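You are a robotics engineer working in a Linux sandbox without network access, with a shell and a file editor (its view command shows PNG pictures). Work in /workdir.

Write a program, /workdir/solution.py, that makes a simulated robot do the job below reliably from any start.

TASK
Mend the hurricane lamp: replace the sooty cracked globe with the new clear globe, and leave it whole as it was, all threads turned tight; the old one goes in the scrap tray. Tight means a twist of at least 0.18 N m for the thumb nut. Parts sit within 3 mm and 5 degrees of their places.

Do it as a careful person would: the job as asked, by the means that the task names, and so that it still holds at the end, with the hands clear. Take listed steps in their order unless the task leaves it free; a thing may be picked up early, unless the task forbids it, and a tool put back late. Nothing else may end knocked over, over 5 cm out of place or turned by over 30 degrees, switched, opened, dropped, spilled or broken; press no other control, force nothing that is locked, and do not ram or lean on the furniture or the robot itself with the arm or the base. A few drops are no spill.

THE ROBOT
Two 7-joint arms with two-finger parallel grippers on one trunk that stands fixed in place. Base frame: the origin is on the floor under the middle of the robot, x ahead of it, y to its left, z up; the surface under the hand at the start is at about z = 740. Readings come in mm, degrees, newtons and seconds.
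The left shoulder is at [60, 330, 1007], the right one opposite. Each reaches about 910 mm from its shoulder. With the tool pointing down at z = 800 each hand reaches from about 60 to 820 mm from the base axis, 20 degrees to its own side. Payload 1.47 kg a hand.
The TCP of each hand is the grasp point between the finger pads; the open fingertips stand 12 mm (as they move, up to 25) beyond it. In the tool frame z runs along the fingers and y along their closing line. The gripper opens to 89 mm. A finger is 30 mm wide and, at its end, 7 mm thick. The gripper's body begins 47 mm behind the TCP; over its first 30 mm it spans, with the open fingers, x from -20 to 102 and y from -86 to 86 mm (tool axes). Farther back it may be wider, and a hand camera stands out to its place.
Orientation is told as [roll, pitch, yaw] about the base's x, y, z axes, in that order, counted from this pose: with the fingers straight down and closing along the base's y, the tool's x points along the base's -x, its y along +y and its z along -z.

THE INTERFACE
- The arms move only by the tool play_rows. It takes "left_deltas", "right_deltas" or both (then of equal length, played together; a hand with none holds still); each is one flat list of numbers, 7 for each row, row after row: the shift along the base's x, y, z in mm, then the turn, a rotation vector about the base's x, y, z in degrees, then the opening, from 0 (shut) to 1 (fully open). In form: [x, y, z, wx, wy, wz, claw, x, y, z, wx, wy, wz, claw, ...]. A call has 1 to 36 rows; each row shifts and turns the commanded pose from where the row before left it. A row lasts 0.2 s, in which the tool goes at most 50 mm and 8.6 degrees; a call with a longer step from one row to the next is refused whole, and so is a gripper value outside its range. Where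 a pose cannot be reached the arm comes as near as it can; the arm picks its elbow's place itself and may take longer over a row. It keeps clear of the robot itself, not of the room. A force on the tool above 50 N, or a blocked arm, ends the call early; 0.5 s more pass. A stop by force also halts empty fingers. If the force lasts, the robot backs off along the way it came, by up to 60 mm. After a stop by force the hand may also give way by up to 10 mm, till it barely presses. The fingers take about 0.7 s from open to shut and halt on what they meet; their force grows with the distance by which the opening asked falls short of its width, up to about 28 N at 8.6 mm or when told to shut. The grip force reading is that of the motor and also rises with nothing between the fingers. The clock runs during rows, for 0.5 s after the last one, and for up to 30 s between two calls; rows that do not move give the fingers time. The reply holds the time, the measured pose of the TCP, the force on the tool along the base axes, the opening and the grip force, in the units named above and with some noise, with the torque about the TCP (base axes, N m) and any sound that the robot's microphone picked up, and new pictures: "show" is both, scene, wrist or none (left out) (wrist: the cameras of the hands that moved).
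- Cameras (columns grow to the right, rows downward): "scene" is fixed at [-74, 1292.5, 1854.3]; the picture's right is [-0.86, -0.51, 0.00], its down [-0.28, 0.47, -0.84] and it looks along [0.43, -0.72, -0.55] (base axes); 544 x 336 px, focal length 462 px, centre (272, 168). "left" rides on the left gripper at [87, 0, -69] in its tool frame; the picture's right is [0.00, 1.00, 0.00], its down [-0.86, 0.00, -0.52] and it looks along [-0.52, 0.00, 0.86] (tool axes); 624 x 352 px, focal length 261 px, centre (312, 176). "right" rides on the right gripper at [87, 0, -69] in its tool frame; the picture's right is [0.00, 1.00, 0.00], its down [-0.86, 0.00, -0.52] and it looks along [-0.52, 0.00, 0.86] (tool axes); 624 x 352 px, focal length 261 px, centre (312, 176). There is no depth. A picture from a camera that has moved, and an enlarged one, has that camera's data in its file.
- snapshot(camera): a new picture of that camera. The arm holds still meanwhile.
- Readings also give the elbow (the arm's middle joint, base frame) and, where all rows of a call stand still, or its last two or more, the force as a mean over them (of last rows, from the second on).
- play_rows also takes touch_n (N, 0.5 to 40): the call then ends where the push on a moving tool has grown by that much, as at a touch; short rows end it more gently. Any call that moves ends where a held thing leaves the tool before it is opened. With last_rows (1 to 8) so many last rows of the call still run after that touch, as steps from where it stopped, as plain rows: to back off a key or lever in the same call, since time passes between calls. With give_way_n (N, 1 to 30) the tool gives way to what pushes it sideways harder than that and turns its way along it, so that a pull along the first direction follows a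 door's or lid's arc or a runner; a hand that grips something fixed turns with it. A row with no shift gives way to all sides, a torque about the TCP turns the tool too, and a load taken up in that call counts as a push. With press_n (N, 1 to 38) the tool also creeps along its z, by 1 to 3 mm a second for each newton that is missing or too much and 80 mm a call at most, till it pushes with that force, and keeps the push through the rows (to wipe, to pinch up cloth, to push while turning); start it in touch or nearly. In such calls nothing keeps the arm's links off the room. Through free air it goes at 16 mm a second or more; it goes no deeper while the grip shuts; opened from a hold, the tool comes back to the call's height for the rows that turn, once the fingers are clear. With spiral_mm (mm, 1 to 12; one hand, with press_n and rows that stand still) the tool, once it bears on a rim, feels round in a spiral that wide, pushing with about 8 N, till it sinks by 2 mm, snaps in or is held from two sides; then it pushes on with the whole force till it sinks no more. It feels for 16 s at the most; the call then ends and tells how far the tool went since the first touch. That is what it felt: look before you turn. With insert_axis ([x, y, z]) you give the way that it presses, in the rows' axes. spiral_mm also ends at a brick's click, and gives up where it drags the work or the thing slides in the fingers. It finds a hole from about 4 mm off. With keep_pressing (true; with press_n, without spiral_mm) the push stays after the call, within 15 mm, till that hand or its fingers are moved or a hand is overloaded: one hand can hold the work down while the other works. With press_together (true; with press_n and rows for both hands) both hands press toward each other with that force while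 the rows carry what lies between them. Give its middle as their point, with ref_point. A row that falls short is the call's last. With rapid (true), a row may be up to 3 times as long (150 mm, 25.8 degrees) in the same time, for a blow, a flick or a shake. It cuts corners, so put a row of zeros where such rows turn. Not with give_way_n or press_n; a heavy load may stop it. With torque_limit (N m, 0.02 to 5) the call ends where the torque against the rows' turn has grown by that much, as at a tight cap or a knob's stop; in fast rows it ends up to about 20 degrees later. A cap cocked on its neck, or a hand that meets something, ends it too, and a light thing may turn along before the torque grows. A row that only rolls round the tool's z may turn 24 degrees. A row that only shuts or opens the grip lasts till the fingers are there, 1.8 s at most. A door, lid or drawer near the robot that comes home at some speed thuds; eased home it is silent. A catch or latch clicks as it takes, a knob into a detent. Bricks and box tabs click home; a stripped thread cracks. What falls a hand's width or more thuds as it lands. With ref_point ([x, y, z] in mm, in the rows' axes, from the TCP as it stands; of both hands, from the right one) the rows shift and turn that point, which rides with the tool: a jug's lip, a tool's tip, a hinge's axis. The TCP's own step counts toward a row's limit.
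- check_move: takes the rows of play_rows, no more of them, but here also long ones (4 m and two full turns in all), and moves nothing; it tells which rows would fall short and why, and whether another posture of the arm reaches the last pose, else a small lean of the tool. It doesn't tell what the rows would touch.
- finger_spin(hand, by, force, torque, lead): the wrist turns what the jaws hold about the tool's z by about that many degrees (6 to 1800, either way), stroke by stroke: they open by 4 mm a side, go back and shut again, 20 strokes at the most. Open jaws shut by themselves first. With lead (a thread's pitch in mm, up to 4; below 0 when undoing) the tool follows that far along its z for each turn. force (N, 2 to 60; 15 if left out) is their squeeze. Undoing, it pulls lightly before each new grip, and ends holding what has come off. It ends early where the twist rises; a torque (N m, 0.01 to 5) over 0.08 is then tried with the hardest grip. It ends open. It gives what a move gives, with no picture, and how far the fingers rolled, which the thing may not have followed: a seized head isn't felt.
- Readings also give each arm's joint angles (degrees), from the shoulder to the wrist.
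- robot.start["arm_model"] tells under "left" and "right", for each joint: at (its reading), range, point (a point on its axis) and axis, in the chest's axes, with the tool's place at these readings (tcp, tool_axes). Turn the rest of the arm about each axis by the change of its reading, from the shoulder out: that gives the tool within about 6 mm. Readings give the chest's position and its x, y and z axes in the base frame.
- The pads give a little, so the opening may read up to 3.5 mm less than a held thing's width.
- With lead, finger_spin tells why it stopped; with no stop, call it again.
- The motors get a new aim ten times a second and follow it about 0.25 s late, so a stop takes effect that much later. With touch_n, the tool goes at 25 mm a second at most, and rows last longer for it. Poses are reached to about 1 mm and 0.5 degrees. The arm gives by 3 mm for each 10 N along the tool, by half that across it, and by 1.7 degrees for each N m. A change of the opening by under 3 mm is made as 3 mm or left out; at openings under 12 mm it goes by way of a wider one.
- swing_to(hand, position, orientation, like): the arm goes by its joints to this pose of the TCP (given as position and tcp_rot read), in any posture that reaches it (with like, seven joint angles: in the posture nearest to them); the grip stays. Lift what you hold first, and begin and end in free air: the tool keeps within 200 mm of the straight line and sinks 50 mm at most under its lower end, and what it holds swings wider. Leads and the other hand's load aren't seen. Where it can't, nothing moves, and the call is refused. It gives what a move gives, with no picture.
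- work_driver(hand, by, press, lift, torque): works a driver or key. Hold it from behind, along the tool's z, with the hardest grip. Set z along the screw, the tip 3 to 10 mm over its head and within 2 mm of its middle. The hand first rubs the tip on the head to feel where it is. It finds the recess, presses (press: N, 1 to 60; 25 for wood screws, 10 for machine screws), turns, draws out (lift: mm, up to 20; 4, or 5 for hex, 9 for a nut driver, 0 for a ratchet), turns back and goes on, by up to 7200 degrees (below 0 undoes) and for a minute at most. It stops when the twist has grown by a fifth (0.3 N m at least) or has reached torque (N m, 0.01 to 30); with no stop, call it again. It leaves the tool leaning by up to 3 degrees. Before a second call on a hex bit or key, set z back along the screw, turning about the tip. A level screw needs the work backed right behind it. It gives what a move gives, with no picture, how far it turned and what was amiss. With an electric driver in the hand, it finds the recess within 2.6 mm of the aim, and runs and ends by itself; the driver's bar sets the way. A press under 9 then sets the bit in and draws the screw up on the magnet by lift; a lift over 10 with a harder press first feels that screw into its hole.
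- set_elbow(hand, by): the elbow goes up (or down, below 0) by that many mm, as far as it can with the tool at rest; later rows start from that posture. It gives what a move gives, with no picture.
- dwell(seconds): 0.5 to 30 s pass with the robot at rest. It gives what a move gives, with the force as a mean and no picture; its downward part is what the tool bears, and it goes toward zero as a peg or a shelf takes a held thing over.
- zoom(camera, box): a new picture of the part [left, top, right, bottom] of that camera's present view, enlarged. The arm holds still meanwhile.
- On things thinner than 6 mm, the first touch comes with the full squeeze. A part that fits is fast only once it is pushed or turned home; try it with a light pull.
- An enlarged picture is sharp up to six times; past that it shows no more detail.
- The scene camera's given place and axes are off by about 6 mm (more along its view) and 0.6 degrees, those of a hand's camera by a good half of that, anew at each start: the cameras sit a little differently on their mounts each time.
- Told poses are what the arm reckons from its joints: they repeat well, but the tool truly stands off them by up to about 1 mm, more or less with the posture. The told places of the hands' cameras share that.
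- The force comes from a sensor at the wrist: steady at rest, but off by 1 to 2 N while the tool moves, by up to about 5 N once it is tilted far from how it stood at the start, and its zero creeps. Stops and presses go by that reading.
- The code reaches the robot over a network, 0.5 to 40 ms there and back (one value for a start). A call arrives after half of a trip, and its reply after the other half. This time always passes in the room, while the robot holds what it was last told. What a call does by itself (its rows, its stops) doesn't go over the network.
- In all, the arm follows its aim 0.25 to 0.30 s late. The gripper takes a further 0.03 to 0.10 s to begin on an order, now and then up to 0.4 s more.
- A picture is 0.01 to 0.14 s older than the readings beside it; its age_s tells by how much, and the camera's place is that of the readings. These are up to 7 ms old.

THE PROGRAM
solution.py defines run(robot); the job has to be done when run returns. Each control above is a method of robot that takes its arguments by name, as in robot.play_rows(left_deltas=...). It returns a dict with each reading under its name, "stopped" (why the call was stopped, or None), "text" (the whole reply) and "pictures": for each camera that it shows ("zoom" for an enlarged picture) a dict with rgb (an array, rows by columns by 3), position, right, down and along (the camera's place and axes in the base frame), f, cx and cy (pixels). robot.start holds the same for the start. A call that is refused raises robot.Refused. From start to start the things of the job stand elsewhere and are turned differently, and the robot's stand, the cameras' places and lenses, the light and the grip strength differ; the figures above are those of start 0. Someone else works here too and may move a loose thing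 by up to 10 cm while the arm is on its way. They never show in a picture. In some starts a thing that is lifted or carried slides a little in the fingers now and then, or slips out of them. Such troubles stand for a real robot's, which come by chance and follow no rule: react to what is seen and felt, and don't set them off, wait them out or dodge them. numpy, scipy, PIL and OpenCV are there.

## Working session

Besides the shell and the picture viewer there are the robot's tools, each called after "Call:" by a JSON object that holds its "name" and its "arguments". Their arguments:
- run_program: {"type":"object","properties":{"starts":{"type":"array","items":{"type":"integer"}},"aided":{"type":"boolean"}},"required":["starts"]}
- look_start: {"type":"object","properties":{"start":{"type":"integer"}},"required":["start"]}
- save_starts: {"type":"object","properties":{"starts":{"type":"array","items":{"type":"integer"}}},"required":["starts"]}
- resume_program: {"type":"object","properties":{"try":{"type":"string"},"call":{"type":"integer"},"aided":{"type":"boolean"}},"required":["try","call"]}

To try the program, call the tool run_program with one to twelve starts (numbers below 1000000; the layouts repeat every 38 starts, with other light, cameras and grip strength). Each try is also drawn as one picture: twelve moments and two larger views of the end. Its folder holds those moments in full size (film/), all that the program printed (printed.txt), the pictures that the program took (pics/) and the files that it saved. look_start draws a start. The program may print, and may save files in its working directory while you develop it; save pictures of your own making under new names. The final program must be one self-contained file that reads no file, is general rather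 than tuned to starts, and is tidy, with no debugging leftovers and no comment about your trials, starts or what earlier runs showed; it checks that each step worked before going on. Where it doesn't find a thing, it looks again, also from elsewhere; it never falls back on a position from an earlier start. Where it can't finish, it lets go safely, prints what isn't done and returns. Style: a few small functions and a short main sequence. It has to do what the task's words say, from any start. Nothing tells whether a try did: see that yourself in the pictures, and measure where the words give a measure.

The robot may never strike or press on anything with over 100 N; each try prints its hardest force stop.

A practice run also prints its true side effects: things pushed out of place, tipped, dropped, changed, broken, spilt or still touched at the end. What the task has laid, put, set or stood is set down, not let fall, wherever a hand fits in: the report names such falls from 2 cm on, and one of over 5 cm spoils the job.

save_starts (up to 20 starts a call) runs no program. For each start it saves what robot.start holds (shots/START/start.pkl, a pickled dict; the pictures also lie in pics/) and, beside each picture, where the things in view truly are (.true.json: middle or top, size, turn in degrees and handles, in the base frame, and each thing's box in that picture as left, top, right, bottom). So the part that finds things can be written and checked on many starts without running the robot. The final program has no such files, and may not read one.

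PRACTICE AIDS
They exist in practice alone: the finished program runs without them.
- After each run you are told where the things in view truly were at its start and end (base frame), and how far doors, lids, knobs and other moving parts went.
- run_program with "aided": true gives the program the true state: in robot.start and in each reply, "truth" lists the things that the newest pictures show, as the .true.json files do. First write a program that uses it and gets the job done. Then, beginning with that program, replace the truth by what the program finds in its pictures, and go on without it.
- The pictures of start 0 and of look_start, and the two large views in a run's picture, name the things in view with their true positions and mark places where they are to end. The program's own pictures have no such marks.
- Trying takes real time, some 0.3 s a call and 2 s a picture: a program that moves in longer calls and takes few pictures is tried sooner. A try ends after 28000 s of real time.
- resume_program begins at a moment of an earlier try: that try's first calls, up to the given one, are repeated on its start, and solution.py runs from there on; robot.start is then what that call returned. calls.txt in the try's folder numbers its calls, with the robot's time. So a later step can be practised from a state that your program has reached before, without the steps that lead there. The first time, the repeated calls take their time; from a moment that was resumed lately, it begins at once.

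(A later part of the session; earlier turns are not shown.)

Call:
{"name": "run_program", "arguments": {"starts": [145,150,151,152,153,154,155,156,157,158,159,160], "aided": true}}

```text
start 145: the program ran to its end; ended at 933 s after 585 calls; force stops 0; side effects: none; picture: runs/060_start145/film.png
truly, at the start (base frame, mm): lamp tank middle [597.0, 44.0, 831.0], turned -96.0 degrees; clear globe middle [378.0, -46.0, 795.0], turned 136.0 degrees; lamp crown middle [597.0, 44.0, 934.0], turned -96.0 degrees; thumb nut middle [604.0, 112.0, 918.0], turned -96.0 degrees; thumb nut middle [590.0, -24.0, 918.0], turned -96.0 degrees; sooty cracked globe middle [597.0, 44.0, 851.0], turned -96.0 degrees; scrap tray top [623.0, -166.0, 744.0], turned -70.0 degrees; scrap tray middle [623.0, -166.0, 752.0], turned -70.0 degrees
truly, at the end (base frame, mm): lamp tank middle [597.0, 50.0, 831.0], turned -94.0 degrees; clear globe middle [597.0, 49.0, 851.0], turned 136.0 degrees; lamp crown middle [597.0, 50.0, 934.0], turned -95.0 degrees; thumb nut middle [602.0, 118.0, 918.0], turned 32.0 degrees; thumb nut middle [592.0, -18.0, 918.0], turned 59.0 degrees; sooty cracked globe middle [624.0, -161.0, 799.0], turned -119.0 degrees; scrap tray top [623.0, -166.0, 744.0], turned -70.0 degrees; perch ring middle [565.0, 420.0, 746.0], turned -90.0 degrees
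The lamp is mended.

start 150: the program ran to its end; ended at 987 s after 625 calls; force stops 0; side effects: none; picture: runs/060_start150/film.png
truly, at the start (base frame, mm): lamp tank middle [611.0, 227.0, 831.0], turned -135.0 degrees; clear globe middle [545.0, -8.0, 795.0], turned -21.0 degrees; lamp crown middle [611.0, 227.0, 934.0], turned -135.0 degrees; thumb nut middle [659.0, 275.0, 918.0], turned -135.0 degrees; thumb nut middle [563.0, 179.0, 918.0], turned -135.0 degrees; sooty cracked globe middle [611.0, 227.0, 851.0], turned -135.0 degrees; scrap tray top [696.0, -58.0, 744.0], turned -87.0 degrees
truly, at the end (base frame, mm): lamp tank middle [624.0, 210.0, 831.0], turned -148.0 degrees; clear globe middle [623.0, 209.0, 851.0], turned 8.0 degrees; lamp crown middle [624.0, 210.0, 934.0], turned -148.0 degrees; thumb nut middle [681.0, 246.0, 918.0], turned -13.0 degrees; thumb nut middle [566.0, 173.0, 918.0], turned -6.0 degrees; sooty cracked globe middle [697.0, -60.0, 799.0], turned -174.0 degrees; perch ring middle [615.0, 570.0, 746.0], turned -90.0 degrees
tighten nut: the robot refused: it found no way there; nothing moved
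The lamp is mended.

start 151: the program ran to its end; ended at 951 s after 607 calls; force stops 0; side effects: none; picture: runs/060_start151/film.png
truly, at the start (base frame, mm): lamp tank middle [673.0, 292.0, 831.0], turned -73.0 degrees; clear globe middle [693.0, 134.0, 795.0], turned -5.0 degrees; lamp crown middle [673.0, 292.0, 934.0], turned -73.0 degrees; thumb nut middle [654.0, 357.0, 918.0], turned -73.0 degrees; thumb nut middle [693.0, 227.0, 918.0], turned -73.0 degrees; sooty cracked globe middle [673.0, 292.0, 851.0], turned -73.0 degrees; scrap tray top [741.0, -6.0, 744.0], turned -88.0 degrees
truly, at the end (base frame, mm): lamp tank middle [680.0, 292.0, 831.0], turned -77.0 degrees; clear globe middle [680.0, 291.0, 851.0], turned -3.0 degrees; lamp crown middle [680.0, 292.0, 934.0], turned -77.0 degrees; thumb nut middle [665.0, 358.0, 918.0], turned 41.0 degrees; thumb nut middle [695.0, 226.0, 918.0], turned 82.0 degrees; sooty cracked globe middle [742.0, -8.0, 799.0], turned -54.0 degrees; scrap tray top [741.0, -6.0, 744.0], turned -88.0 degrees
start nut: the thumb nut slipped out of the fingers
The lamp is mended.

start 152: the program ran to its end; ended at 918 s after 588 calls; force stops 0; side effects: none; picture: runs/060_start152/film.png
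truly, at the start (base frame, mm): lamp tank middle [490.0, 167.0, 831.0], turned -62.0 degrees; clear globe middle [505.0, 8.0, 795.0], turned -102.0 degrees; lamp crown middle [490.0, 167.0, 934.0], turned -62.0 degrees; thumb nut middle [458.0, 227.0, 918.0], turned -62.0 degrees; thumb nut middle [521.0, 107.0, 918.0], turned -62.0 degrees; sooty cracked globe middle [490.0, 167.0, 851.0], turned -62.0 degrees; scrap tray top [722.0, -61.0, 744.0], turned -85.0 degrees
truly, at the end (base frame, mm): lamp tank middle [501.0, 181.0, 831.0], turned -45.0 degrees; clear globe middle [502.0, 182.0, 851.0], turned -90.0 degrees; lamp crown middle [501.0, 182.0, 934.0], turned -45.0 degrees; thumb nut middle [453.0, 230.0, 918.0], turned 73.0 degrees; thumb nut middle [549.0, 133.0, 918.0], turned 71.0 degrees; sooty cracked globe middle [724.0, -61.0, 799.0], turned -54.0 degrees; scrap tray top [722.0, -61.0, 744.0], turned -85.0 degrees
remove crown: the lamp is not where it was
The lamp is mended.

start 153: the program ran to its end; ended at 1000 s after 601 calls; force stops 0; side effects: none; picture: runs/060_start153/film.png
truly, at the start (base frame, mm): lamp tank middle [596.0, 248.0, 831.0], turned -40.0 degrees; clear globe middle [415.0, 76.0, 795.0], turned 170.0 degrees; lamp crown middle [596.0, 248.0, 934.0], turned -40.0 degrees; thumb nut middle [544.0, 292.0, 918.0], turned -40.0 degrees; thumb nut middle [647.0, 204.0, 918.0], turned -40.0 degrees; sooty cracked globe middle [596.0, 248.0, 851.0], turned -40.0 degrees; scrap tray top [684.0, -8.0, 744.0], turned 163.0 degrees; scrap tray middle [684.0, -8.0, 752.0], turned 163.0 degrees
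truly, at the end (base frame, mm): lamp tank middle [600.0, 255.0, 831.0], turned -39.0 degrees; clear globe middle [601.0, 254.0, 851.0], turned -166.0 degrees; lamp crown middle [600.0, 255.0, 934.0], turned 141.0 degrees; thumb nut middle [547.0, 298.0, 918.0], turned 89.0 degrees; thumb nut middle [653.0, 212.0, 918.0], turned 76.0 degrees; sooty cracked globe middle [698.0, -12.0, 799.0], turned -53.0 degrees; scrap tray top [684.0, -8.0, 744.0], turned 163.0 degrees
remove crown: the crown slipped out of the fingers
fit new globe: the fingers missed the new globe
The lamp is mended.

start 154: the program ran to its end; ended at 932 s after 452 calls; force stops 0; side effects: hurr globe broken; picture: runs/060_start154/film.png
truly, at the start (base frame, mm): lamp tank middle [584.0, 201.0, 831.0], turned -71.0 degrees; clear globe middle [544.0, -197.0, 795.0], turned 33.0 degrees; lamp crown middle [584.0, 201.0, 934.0], turned -71.0 degrees; thumb nut middle [562.0, 265.0, 918.0], turned -71.0 degrees; thumb nut middle [607.0, 136.0, 918.0], turned -71.0 degrees; sooty cracked globe middle [584.0, 201.0, 851.0], turned -71.0 degrees; scrap tray top [522.0, -14.0, 744.0], turned -103.0 degrees; scrap tray middle [522.0, -14.0, 752.0], turned -103.0 degrees
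truly, at the end (base frame, mm): lamp tank middle [585.0, 200.0, 831.0], turned -68.0 degrees; clear globe middle [5183.0, -2893.0, -60029.0], turned -130.0 degrees; lamp crown middle [702.0, 329.0, 776.0], turned -52.0 degrees; thumb nut middle [460.0, 309.0, 747.0], turned 6.0 degrees; thumb nut middle [419.0, 211.0, 747.0], turned -58.0 degrees; sooty cracked globe middle [523.0, -15.0, 799.0], turned -81.0 degrees; scrap tray top [522.0, -14.0, 744.0], turned -103.0 degrees
fit new globe: the new globe slipped out of the fingers
fit new globe: the new globe slipped out of the fingers
fit new globe: the new globe is not in sight
fit new globe: the new globe is not in sight
fit new globe: the new globe is not in sight
fit new globe: the new globe is not in sight
fit new globe: the new globe is not in sight
fit new globe: the new globe is not in sight
fit new globe: the new globe is not in sight
Not done: fit new globe, fit crown, start nut, start nut, tighten nut, tighten nut, finish

start 155: the program ran to its end; ended at 999 s after 610 calls; force stops 0; side effects: none; picture: runs/060_start155/film.png
truly, at the start (base frame, mm): lamp tank middle [513.0, 157.0, 831.0], turned -129.0 degrees; clear globe middle [378.0, -26.0, 795.0], turned 63.0 degrees; lamp crown middle [513.0, 157.0, 934.0], turned -129.0 degrees; thumb nut middle [556.0, 210.0, 918.0], turned -129.0 degrees; thumb nut middle [469.0, 105.0, 918.0], turned -129.0 degrees; sooty cracked globe middle [513.0, 157.0, 851.0], turned -129.0 degrees; scrap tray top [603.0, -135.0, 744.0], turned -148.0 degrees; scrap tray middle [603.0, -135.0, 752.0], turned -148.0 degrees; perch ring middle [565.0, 470.0, 746.0], turned -90.0 degrees
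truly, at the end (base frame, mm): lamp tank middle [517.0, 152.0, 831.0], turned -131.0 degrees; clear globe middle [517.0, 151.0, 851.0], turned 116.0 degrees; lamp crown middle [517.0, 152.0, 934.0], turned -131.0 degrees; thumb nut middle [562.0, 203.0, 918.0], turned -14.0 degrees; thumb nut middle [472.0, 101.0, 918.0], turned -60.0 degrees; sooty cracked globe middle [603.0, -137.0, 799.0], turned 174.0 degrees; scrap tray top [603.0, -135.0, 744.0], turned -148.0 degrees; perch ring middle [565.0, 470.0, 746.0], turned -90.0 degrees; feeder dish middle [555.0, 710.0, 800.0], turned -90.0 degrees
fit crown: the crown hangs badly in the fingers
The lamp is mended.

start 156: the program ran to its end; ended at 973 s after 614 calls; force stops 0; side effects: none; picture: runs/060_start156/film.png
truly, at the start (base frame, mm): lamp tank middle [585.0, 116.0, 831.0], turned -110.0 degrees; clear globe middle [536.0, -64.0, 795.0], turned 174.0 degrees; lamp crown middle [585.0, 116.0, 934.0], turned -110.0 degrees; thumb nut middle [609.0, 180.0, 918.0], turned -110.0 degrees; thumb nut middle [562.0, 52.0, 918.0], turned -110.0 degrees; sooty cracked globe middle [585.0, 116.0, 851.0], turned -110.0 degrees; scrap tray top [681.0, -167.0, 744.0], turned -9.0 degrees
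truly, at the end (base frame, mm): lamp tank middle [587.0, 111.0, 831.0], turned -114.0 degrees; clear globe middle [586.0, 111.0, 851.0], turned 144.0 degrees; lamp crown middle [587.0, 111.0, 934.0], turned -114.0 degrees; thumb nut middle [614.0, 173.0, 918.0], turned 24.0 degrees; thumb nut middle [559.0, 49.0, 918.0], turned -47.0 degrees; sooty cracked globe middle [682.0, -166.0, 799.0], turned -131.0 degrees; scrap tray top [681.0, -167.0, 744.0], turned -9.0 degrees
fit crown: the crown is not where it was
The lamp is mended.

start 157: the program ran to its end; ended at 1123 s after 744 calls; force stops 0; side effects: none; picture: runs/060_start157/film.png
truly, at the start (base frame, mm): lamp tank middle [613.0, 201.0, 831.0], turned -35.0 degrees; clear globe middle [600.0, -54.0, 795.0], turned -53.0 degrees; lamp crown middle [613.0, 201.0, 934.0], turned -35.0 degrees; thumb nut middle [557.0, 240.0, 918.0], turned -35.0 degrees; thumb nut middle [669.0, 162.0, 918.0], turned -35.0 degrees; sooty cracked globe middle [613.0, 201.0, 851.0], turned -35.0 degrees; scrap tray top [835.0, -129.0, 744.0], turned -87.0 degrees
truly, at the end (base frame, mm): lamp tank middle [607.0, 201.0, 831.0], turned -34.0 degrees; clear globe middle [607.0, 200.0, 851.0], turned -35.0 degrees; lamp crown middle [607.0, 201.0, 934.0], turned -34.0 degrees; thumb nut middle [551.0, 238.0, 918.0], turned 82.0 degrees; thumb nut middle [664.0, 163.0, 918.0], turned 118.0 degrees; sooty cracked globe middle [833.0, -114.0, 799.0], turned -19.0 degrees; scrap tray top [835.0, -129.0, 744.0], turned -87.0 degrees
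tighten nut: a thumb nut does not come tight
tighten nut: a thumb nut does not come tight
The lamp is mended.

start 158: the program ran to its end; ended at 898 s after 557 calls; force stops 0; side effects: none; picture: runs/060_start158/film.png
truly, at the start (base frame, mm): lamp tank middle [639.0, 107.0, 831.0], turned -137.0 degrees; clear globe middle [400.0, -1.0, 795.0], turned -142.0 degrees; lamp crown middle [639.0, 107.0, 934.0], turned -137.0 degrees; thumb nut middle [689.0, 153.0, 918.0], turned -137.0 degrees; thumb nut middle [590.0, 60.0, 918.0], turned -137.0 degrees; sooty cracked globe middle [639.0, 107.0, 851.0], turned -137.0 degrees; scrap tray top [711.0, -95.0, 744.0], turned -77.0 degrees
truly, at the end (base frame, mm): lamp tank middle [640.0, 104.0, 831.0], turned -137.0 degrees; clear globe middle [640.0, 104.0, 851.0], turned -93.0 degrees; lamp crown middle [640.0, 104.0, 934.0], turned -138.0 degrees; thumb nut middle [690.0, 150.0, 918.0], turned -18.0 degrees; thumb nut middle [589.0, 58.0, 918.0], turned 20.0 degrees; sooty cracked globe middle [711.0, -97.0, 799.0], turned 174.0 degrees; perch ring middle [615.0, 470.0, 746.0], turned -90.0 degrees
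The lamp is mended.

start 159: the program ran to its end; ended at 341 s after 215 calls; force stops 0; side effects: none; picture: runs/060_start159/film.png
truly, at the start (base frame, mm): lamp tank middle [398.0, 123.0, 831.0], turned -94.0 degrees; clear globe middle [397.0, -43.0, 795.0], turned 18.0 degrees; lamp crown middle [398.0, 123.0, 934.0], turned -94.0 degrees; thumb nut middle [402.0, 191.0, 918.0], turned -94.0 degrees; thumb nut middle [393.0, 55.0, 918.0], turned -94.0 degrees; sooty cracked globe middle [398.0, 123.0, 851.0], turned -94.0 degrees; scrap tray top [646.0, -149.0, 744.0], turned -89.0 degrees; perch ring middle [565.0, 470.0, 746.0], turned -90.0 degrees
truly, at the end (base frame, mm): lamp tank middle [398.0, 123.0, 831.0], turned -94.0 degrees; clear globe middle [397.0, -43.0, 795.0], turned 18.0 degrees; lamp crown middle [398.0, 123.0, 934.0], turned -94.0 degrees; thumb nut middle [402.0, 191.0, 918.0], turned -94.0 degrees; thumb nut middle [393.0, 55.0, 918.0], turned -94.0 degrees; sooty cracked globe middle [398.0, 123.0, 851.0], turned -94.0 degrees; perch ring middle [565.0, 470.0, 746.0], turned -90.0 degrees
remove nut: the right hand cannot get at the lamp
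remove nut: the right hand cannot get at the lamp
remove nut: the right hand cannot get at the lamp
remove nut: the right hand cannot get at the lamp
remove nut: the right hand cannot get at the lamp
remove nut: the right hand cannot get at the lamp
remove nut: the right hand cannot get at the lamp
remove nut: the right hand cannot get at the lamp
remove nut: the right hand cannot get at the lamp
Not done: remove nut, remove nut, remove crown, scrap old globe, fit new globe, fit crown, start nut, start nut, tighten nut, tighten nut, finish

start 160: the program ran to its end; ended at 967 s after 599 calls; force stops 0; side effects: none; picture: runs/060_start160/film.png
truly, at the start (base frame, mm): lamp tank middle [497.0, 8.0, 831.0], turned -107.0 degrees; clear globe middle [728.0, 89.0, 795.0], turned -143.0 degrees; lamp crown middle [497.0, 8.0, 934.0], turned -107.0 degrees; thumb nut middle [518.0, 73.0, 918.0], turned -107.0 degrees; thumb nut middle [477.0, -57.0, 918.0], turned -107.0 degrees; sooty cracked globe middle [497.0, 8.0, 851.0], turned -107.0 degrees; scrap tray top [760.0, -144.0, 744.0], turned -76.0 degrees
truly, at the end (base frame, mm): lamp tank middle [497.0, 4.0, 831.0], turned -107.0 degrees; clear globe middle [497.0, 3.0, 851.0], turned 161.0 degrees; lamp crown middle [497.0, 4.0, 934.0], turned -107.0 degrees; thumb nut middle [517.0, 69.0, 918.0], turned 18.0 degrees; thumb nut middle [477.0, -61.0, 918.0], turned 159.0 degrees
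fit new globe: the new globe slipped out of the fingers
The lamp is mended.
```

```bash
cd /workdir; ls; wc -l p*.py final.py; cat p0.py p2.py
```

```text
a.txt
aided1.py
an.py
col.py
dev.py
e1.py
e2.py
exp.py
final.py
final_prev.py
grips.pkl
head.py
hooks.py
kin.py
lg.sh
lib0.py
mk.sh
mock.py
mont.py
motion.py
mounts.pkl
moves.py
mv.py
off.py
ov.py
p0.py
p0_v3.py
p0_v4.py
p0_v5.py
p1.py
p1_v2.py
p1_v3.py
p1_v4.py
p1_v5.py
p2.py
p2_old.py
p2_v2.py
p2_v3.py
p2_v4.py
p2_v5.py
p3.py
p3_old.py
p3_v2.py
p3_v3.py
p3_v4.py
p3_v5.py
pics
rl.sh
runs
shots
solution.py
start0
sub.py
sv.py
t.py
t2.py
t3.py
t4.py
t5.py
t6.py
t7.py
t8.py
t9.py
tab.py
tw.py
v
vis0.py
x.py
    67 p0.py
    62 p0_v3.py
    62 p0_v4.py
    67 p0_v5.py
   185 p1.py
   157 p1_v2.py
   169 p1_v3.py
   169 p1_v4.py
   185 p1_v5.py
   239 p2.py
   188 p2_old.py
   203 p2_v2.py
   225 p2_v3.py
   231 p2_v4.py
   236 p2_v5.py
   954 p3.py
   643 p3_old.py
   675 p3_v2.py
   832 p3_v3.py
   841 p3_v4.py
   954 p3_v5.py
  1445 final.py
  8789 total
"""Mend the hurricane lamp: nuts and crown off, old globe into the tray, new globe in, crown and nuts back on.

Lengths are in mm and angles in degrees, in the base frame unless a name says otherwise.
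"""
from collections import namedtuple
from contextlib import contextmanager, suppress
from itertools import product

import cv2
import numpy as np
from scipy import ndimage
from scipy.optimize import least_squares
from scipy.spatial.transform import Rotation

UP = np.array([0.0, 0.0, 1.0])
SHOULDER = {"left": np.array([60.0, 330.0, 1007.0]), "right": np.array([60.0, -330.0, 1007.0])}
FOLDED, STRETCHED = 245.0, 645.0
FULL_GAP = 88.8
CAMERA = np.array([87.0, 0.0, -69.0])

TABLE = 740.0
TABLE_COLOUR = np.array([100.0, 128.0, 126.0])
TRAY_FLOOR = TABLE + 4
GLOBE_SEAT = TABLE + 56
CROWN_SEAT = TABLE + 158
NUT_SEAT = TABLE + 171
STUD_TIP = TABLE + 182
POST_RADIUS = 68.0
GLOBE_HEIGHT = 110.0
NUT_HEIGHT, NUT_FLATS = 14.0, 24.0
THREAD_TURNS, PITCH = 6, 1.0
TIGHT = 0.18
SLIDE = 13.0


class Setback(Exception):
    """A step did not work as meant."""


class FellShort(Setback):
    """An arm could not follow its rows."""


def wrap(angle, period=360.0):
    return (angle + period / 2) % period - period / 2


def unit(angle):
    return np.array([np.cos(np.radians(angle)), np.sin(np.radians(angle)), 0.0])


def bearing(v):
    return np.degrees(np.arctan2(v[1], v[0]))


def at(xy, z):
    return np.array([xy[0], xy[1], z], float)


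def apart(a, b):
    """Distance as seen from above."""
    return np.linalg.norm(np.asarray(a)[..., :2] - np.asarray(b)[..., :2], axis=-1)


def ramp(value, low, high):
    return np.clip((value - low) / (high - low), 0, 1).astype(np.float32)


# ---------------------------------------------------------------- moving

def axes_of(stance):
    """Tool axes for (heading, lean, spin): the fingers lean out along the heading, the side that the camera is on unless spun."""
    heading, lean, spin = stance
    return Rotation.from_euler("ZYZ", [heading, -lean, spin], degrees=True).as_matrix() @ np.diag([1.0, -1.0, -1.0])


def tip_length(gap):
    """How far the fingertips stand beyond the TCP."""
    return np.interp(gap, [0, 27, 53, 70, 89], [24.4, 25.1, 22.6, 19.0, 12.2])


def hand_balls(gap):
    """Balls (x, y, z, radius), in the tool frame, that stand for the fingers, knuckles, camera and wrist."""
    side = gap / 2
    half = [(x, side + 3.5, z, 4) for x in (-11, 0, 11) for z in (tip_length(gap) - 4, 6)]
    half += [(-6, side + 9, -16, 10), (6, side + 9, -16, 10), (0, side + 22, -55, 20), (84, 28, -69, 19)]
    middle = [(84, 0, -69, 19), (48, 0, -75, 28)] + [(0, 0, z, 46) for z in (-95, -145, -195, -247)]
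    return np.array(half + [(x, -y, z, r) for x, y, z, r in half] + middle)


class Hand:
    """One arm. `aim` and `stance` are the pose that it is told to hold; `load` is the part that it carries.

    `balks` are the poses that it has fallen short of.
    """

    def __init__(self, robot, side):
        self.robot, self.side, self.sign = robot, side, 1 if side == "left" else -1
        self.claw, self.stance, self.balks = 1.0, None, []
        self.load = self.load_foot = self.load_yaw = self.load_balls = self.sag = None
        self.gain, self.mount = white_balance(robot.start["pictures"][side], np.ones(3)), np.zeros(6)
        self.read(robot.start)
        self.aim, self.aim_axes = self.pos, self.axes
        self.idle_force, self.idle_twist = self.force, self.twist

    def read(self, reply):
        self.pos, self.force, torque, turn, self.gap, self.elbow = (
            np.array(reply[f"{self.side}_{name}"], float)
            for name in ("position", "contact_force", "wrist_torque", "tcp_rot", "finger_gap", "elbow"))
        self.axes = Rotation.from_euler("xyz", turn, degrees=True).as_matrix() @ np.diag([-1.0, 1.0, -1.0])
        self.twist = torque[2]

    def call(self, control, **arguments):
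        try:
            return getattr(self.robot, control)(**arguments)
        except self.robot.Refused as refusal:
            raise Setback(f"the robot refused: {refusal}")

    def view(self, picture):
        side, tip = self.gap / 2, tip_length(self.gap) + 1
        finger = np.array([(x, side + y, z) for x in (-15, 15) for y, z in ((0, tip), (8, tip), (0, -45), (40, -45))])
        view = View(picture, self.gain, self.mount)
        for y in (-1, 1):
            view.hide(self.pos + finger * [1, y, 1] @ self.axes.T)
        return view

    def look(self):
        picture = self.call("snapshot", camera=self.side)["pictures"][self.side]
        self.gain = white_balance(picture, self.gain)
        return self.view(picture)

    def zoom(self, view, points, margin):
        """An enlarged picture of these points; `view` is a look from where the hand is now."""
        corners = np.array([(x, y, 0) for x in (-margin, margin) for y in (-margin, margin)])
        pixels = view.pixel(np.reshape(points, (-1, 1, 3)) + corners).reshape(-1, 2)
        box = np.clip([pixels.min(0), pixels.max(0)], 0, 2 * view.middle + 1)
        return self.view(self.call("zoom", camera=self.side, box=box.ravel().tolist())["pictures"]["zoom"])

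    def outward(self, point):
        return bearing(point - SHOULDER[self.side])

    def facing(self, point, swivel=0.0, lean=0.0):
        """The stance at this point with the wrist turned by `swivel` from the middle of its range."""
        return np.array([self.outward(point) + swivel, lean, 0.0])

    def stretch(self, point, stance):
        """How far the wrist joint is from the shoulder in this pose."""
        along = axes_of(stance)[:, 2]
        wrist = point - 247 * along - SHOULDER[self.side]
        across = wrist - (wrist @ along) * along
        return np.linalg.norm(wrist - 76 * across / np.linalg.norm(across))

    def reaches(self, point, stance):
        """Whether the arm is neither folded nor stretched too far, with its wrist clear of the trunk and the other shoulder."""
        wrist = point - 247 * axes_of(stance)[:, 2]
        clear = wrist[0] > 180 and apart(wrist, SHOULDER[self.side] * [1, -1, 1]) > 200
        return clear and FOLDED < self.stretch(point, stance) < STRETCHED

    def at_ease(self, point, stance):
        """False near a balk, and where the tool points back at the robot or so nearly along the forearm that it may spin."""
        if any(apart(point, p) < 200 and abs(stance - s).sum() < 40 for p, s in self.balks):
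            return False
        swivel, lean = abs(wrap(stance[0] + 180 * (stance[1] < 0) - self.outward(point))), abs(stance[1])
        straight = np.interp(self.stretch(point, stance), [300, 480, 600, 640], [8, 24, 40, 55]) + (point[2] - TABLE) / 10
        return lean <= straight if swivel < 75 else swivel <= 110 or lean < 20

    def within_reach(self, point, stance):
        """The point, shifted from or toward the shoulder as far as the arm needs."""
        while self.stretch(point, stance) < FOLDED:
            point = point + 2 * unit(self.outward(point))
        while self.stretch(point, stance) > STRETCHED and apart(point, SHOULDER[self.side]) > 200:
            point = point - 2 * unit(self.outward(point))
        return point

    def swing(self, point, stance, wrist=(0, 70, 0)):
        """Go by the joints, elbow up, with the wrist's joints near the given angles."""
        point, axes = np.array(point, float), axes_of(stance)
        angles = Rotation.from_matrix(axes @ np.diag([-1.0, 1.0, -1.0])).as_euler("xyz", degrees=True)
        posture = [-self.sign * float(self.outward(point)), 10, 0, 100, *wrist]
        self.read(self.call("swing_to", hand=self.side, position=point.tolist(), orientation=angles.tolist(), like=posture))
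        self.aim, self.aim_axes, self.stance = point, axes, np.array(stance, float)

    def play(self, rows, point, stance, **options):
        """Play the rows that lead to this pose; False if a touch or a torque that was asked for ended them."""
        for first in range(0, len(rows), 36):
            flat = [float(value) for row in rows[first:first + 36] for value in row]
            reply = self.call("play_rows", **{self.side + "_deltas": flat}, **options)
            self.read(reply)
            if reply["stopped"]:
                break
        stop = reply["stopped"] or ""
        self.aim, self.aim_axes = point, axes_of(stance)
        if stop:
            passed = np.linspace(self.stance, stance, 200)
            stance = max(passed, key=lambda s: np.sum(axes_of(s) * self.axes))
            self.aim_axes = axes_of(stance) if "row's line" in stop else self.axes
        self.stance = stance
        if stop or "press_n" in options or np.linalg.norm(self.force) < 3:
            self.aim = np.clip(point, self.pos - 0.5, self.pos + 0.5)
        if self.load and (self.gap < self.load.width / 3 or "left the tool" in stop):
            name, self.load.lost, self.load = self.load.name, True, None
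            raise Setback(f"the {name} slipped out of the fingers")
        if stop and "asked" not in stop:
            raise Setback(stop)
        if not stop and "press_n" not in options and np.linalg.norm(self.pos - point) > 8:
            self.balks.append((point, stance))
            raise FellShort(f"the {self.side} hand fell short")
        return not stop

    def move(self, point, stance=None, step=30.0, turn=7.0, rest=0, **options):
        stance = self.stance if stance is None else np.array(stance, float)
        askew = Rotation.from_matrix(self.aim_axes @ axes_of(self.stance).T).as_rotvec(degrees=True)
        angle = abs(stance - self.stance).sum() + np.linalg.norm(askew)
        count = int(np.ceil(max(1, np.linalg.norm(point - self.aim) / step, angle / turn)))
        axes = [Rotation.from_rotvec(rest_of, degrees=True).as_matrix() @ axes_of(passed)
                for rest_of, passed in zip(np.linspace(askew, 0, count + 1), np.linspace(self.stance, stance, count + 1))]
        turns = [Rotation.from_matrix(new @ old.T).as_rotvec(degrees=True) for old, new in zip(axes, axes[1:])]
        rows = [[*(point - self.aim) / count, *turn, self.claw] for turn in turns]
        return self.play(rows + [[0] * 6 + [self.claw]] * rest, point, stance, **options)

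    def roll(self, angle, rise=0.0, turn=24.0, rest=0, **options):
        """Turn the upright tool about its own axis, counterclockwise as seen from above."""
        if not np.allclose(self.aim_axes, axes_of(self.stance)):
            self.move(self.aim)
        count = int(np.ceil(max(1, abs(angle) / turn)))
        rows = [[0, 0, rise / count, 0, 0, angle / count, self.claw]] * count + [[0] * 6 + [self.claw]] * rest
        return self.play(rows, self.aim + rise * UP, self.stance + [angle, 0, 0], **options)

    def swivel_to(self, swivel):
        self.roll(self.outward(self.aim) + swivel - self.stance[0])

    def settle(self, point):
        """Go to the point, and make good what the arm is then seen to miss it by."""
        self.move(point, step=10)
        for _ in range(3):
            if apart(self.pos, point) > 0.25:
                self.move(self.aim + at(point - self.pos, 0))

    def creep(self, point, touch=6):
        """Approach gently; nothing should be in the way."""
        if not self.move(point, step=5, touch_n=touch):
            raise Setback(f"something is in the way of the {self.side} hand")

    def lower(self, point, tries=3):
        """Go down until something bears the hand, and tell how far above the point that is."""
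        for _ in range(tries):
            if self.move(point - 7 * UP, step=1.2, touch_n=3):
                raise Setback(f"nothing bears the {self.load.name}")
            if self.pos[2] - point[2] < 3:
                break
        return self.pos[2] - point[2]

    def open(self, gap):
        self.claw = min(1.0, gap / FULL_GAP)
        self.play([[0] * 6 + [self.claw]], self.aim, self.stance)

    def grasp(self, part):
        self.idle_force, self.idle_twist = self.force, self.twist
        self.open(0)
        if not (9 if part.tilt == 90 else part.width - 5) < self.gap < part.width + 3:
            raise Setback(f"the fingers missed the {part.name}")

    def take(self, part):
        """Note how the part sits in the fingers; `sag` is how much lower it may have come to hang since."""
        self.load, self.load_yaw = part, part.yaw - self.stance[0]
        self.load_foot = (part.foot - self.pos) @ self.axes
        self.load_balls, self.sag = np.pad((part.underside() - self.pos) @ self.axes, ((0, 0), (0, 1))), SLIDE

    def release(self):
        part, self.load = self.load, None
        part.foot, part.yaw = self.pos + self.axes @ self.load_foot, self.stance[0] + self.load_yaw
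        self.open(part.width + 15)

    def carrying_to(self, foot, stance):
        """Where the TCP is when the load stands at `foot`."""
        return foot - axes_of(stance) @ self.load_foot

    def columns(self):
        """The room that the wrist and forearm take up, for the other arm to keep out of."""
        wrist = self.pos - 247 * self.axes[:, 2]
        links = [(self.pos - 150 * self.axes[:, 2], 55), *((p, 95) for p in np.linspace(wrist, self.elbow, 4))]
        return [(x, y, radius, TABLE, z + 1.3 * radius) for (x, y, z), radius in links]

    def clearance(self, point, stance, columns, gap=None):
        """The least distance of the hand, its load and its forearm from upright columns (x, y, radius, bottom, top).

        The elbow is up with an upright tool; with a leaning one it may swing out to either side.
        """
        balls, axes = hand_balls(self.gap if gap is None else gap), axes_of(stance)
        if self.load:
            balls = np.vstack([balls, self.load_balls, self.load_balls - [*self.sag * axes[2], 0]])
        wrist = point - 247 * axes[:, 2]
        sway = 120 * unit(self.outward(wrist) + 90) * (stance[2] == 0)
        bends = (-sway, 0, sway) if abs(stance[1]) > 20 else (110 * UP,)
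        forearm = np.vstack([np.linspace(wrist, (wrist + SHOULDER[self.side]) / 2 + bend, 5) for bend in bends])
        centres, radii = np.vstack([point + balls[:, :3] @ axes.T, forearm]), np.append(balls[:, 3], [60] * len(forearm))
        beside = apart(centres[:, None], columns) - columns[:, 2]
        beyond = np.maximum(columns[:, 3] - centres[:, 2:], centres[:, 2:] - columns[:, 4])
        outside = np.hypot(beside.clip(0), beyond.clip(0)) + np.maximum(beside, beyond).clip(None, 0)
        return (outside - radii[:, None]).min()

    def way_clearance(self, start, end, columns, gap=None):
        """The least clearance on the straight way between two poses (point, stance)."""
        count = int(np.linalg.norm(end[0] - start[0]) / 10 + abs(end[1] - start[1]).sum() / 6) + 2
        way = zip(np.linspace(start[0], end[0], count), np.linspace(start[1], end[1], count))
        return min(self.clearance(point, stance, columns, gap) for point, stance in way)
```

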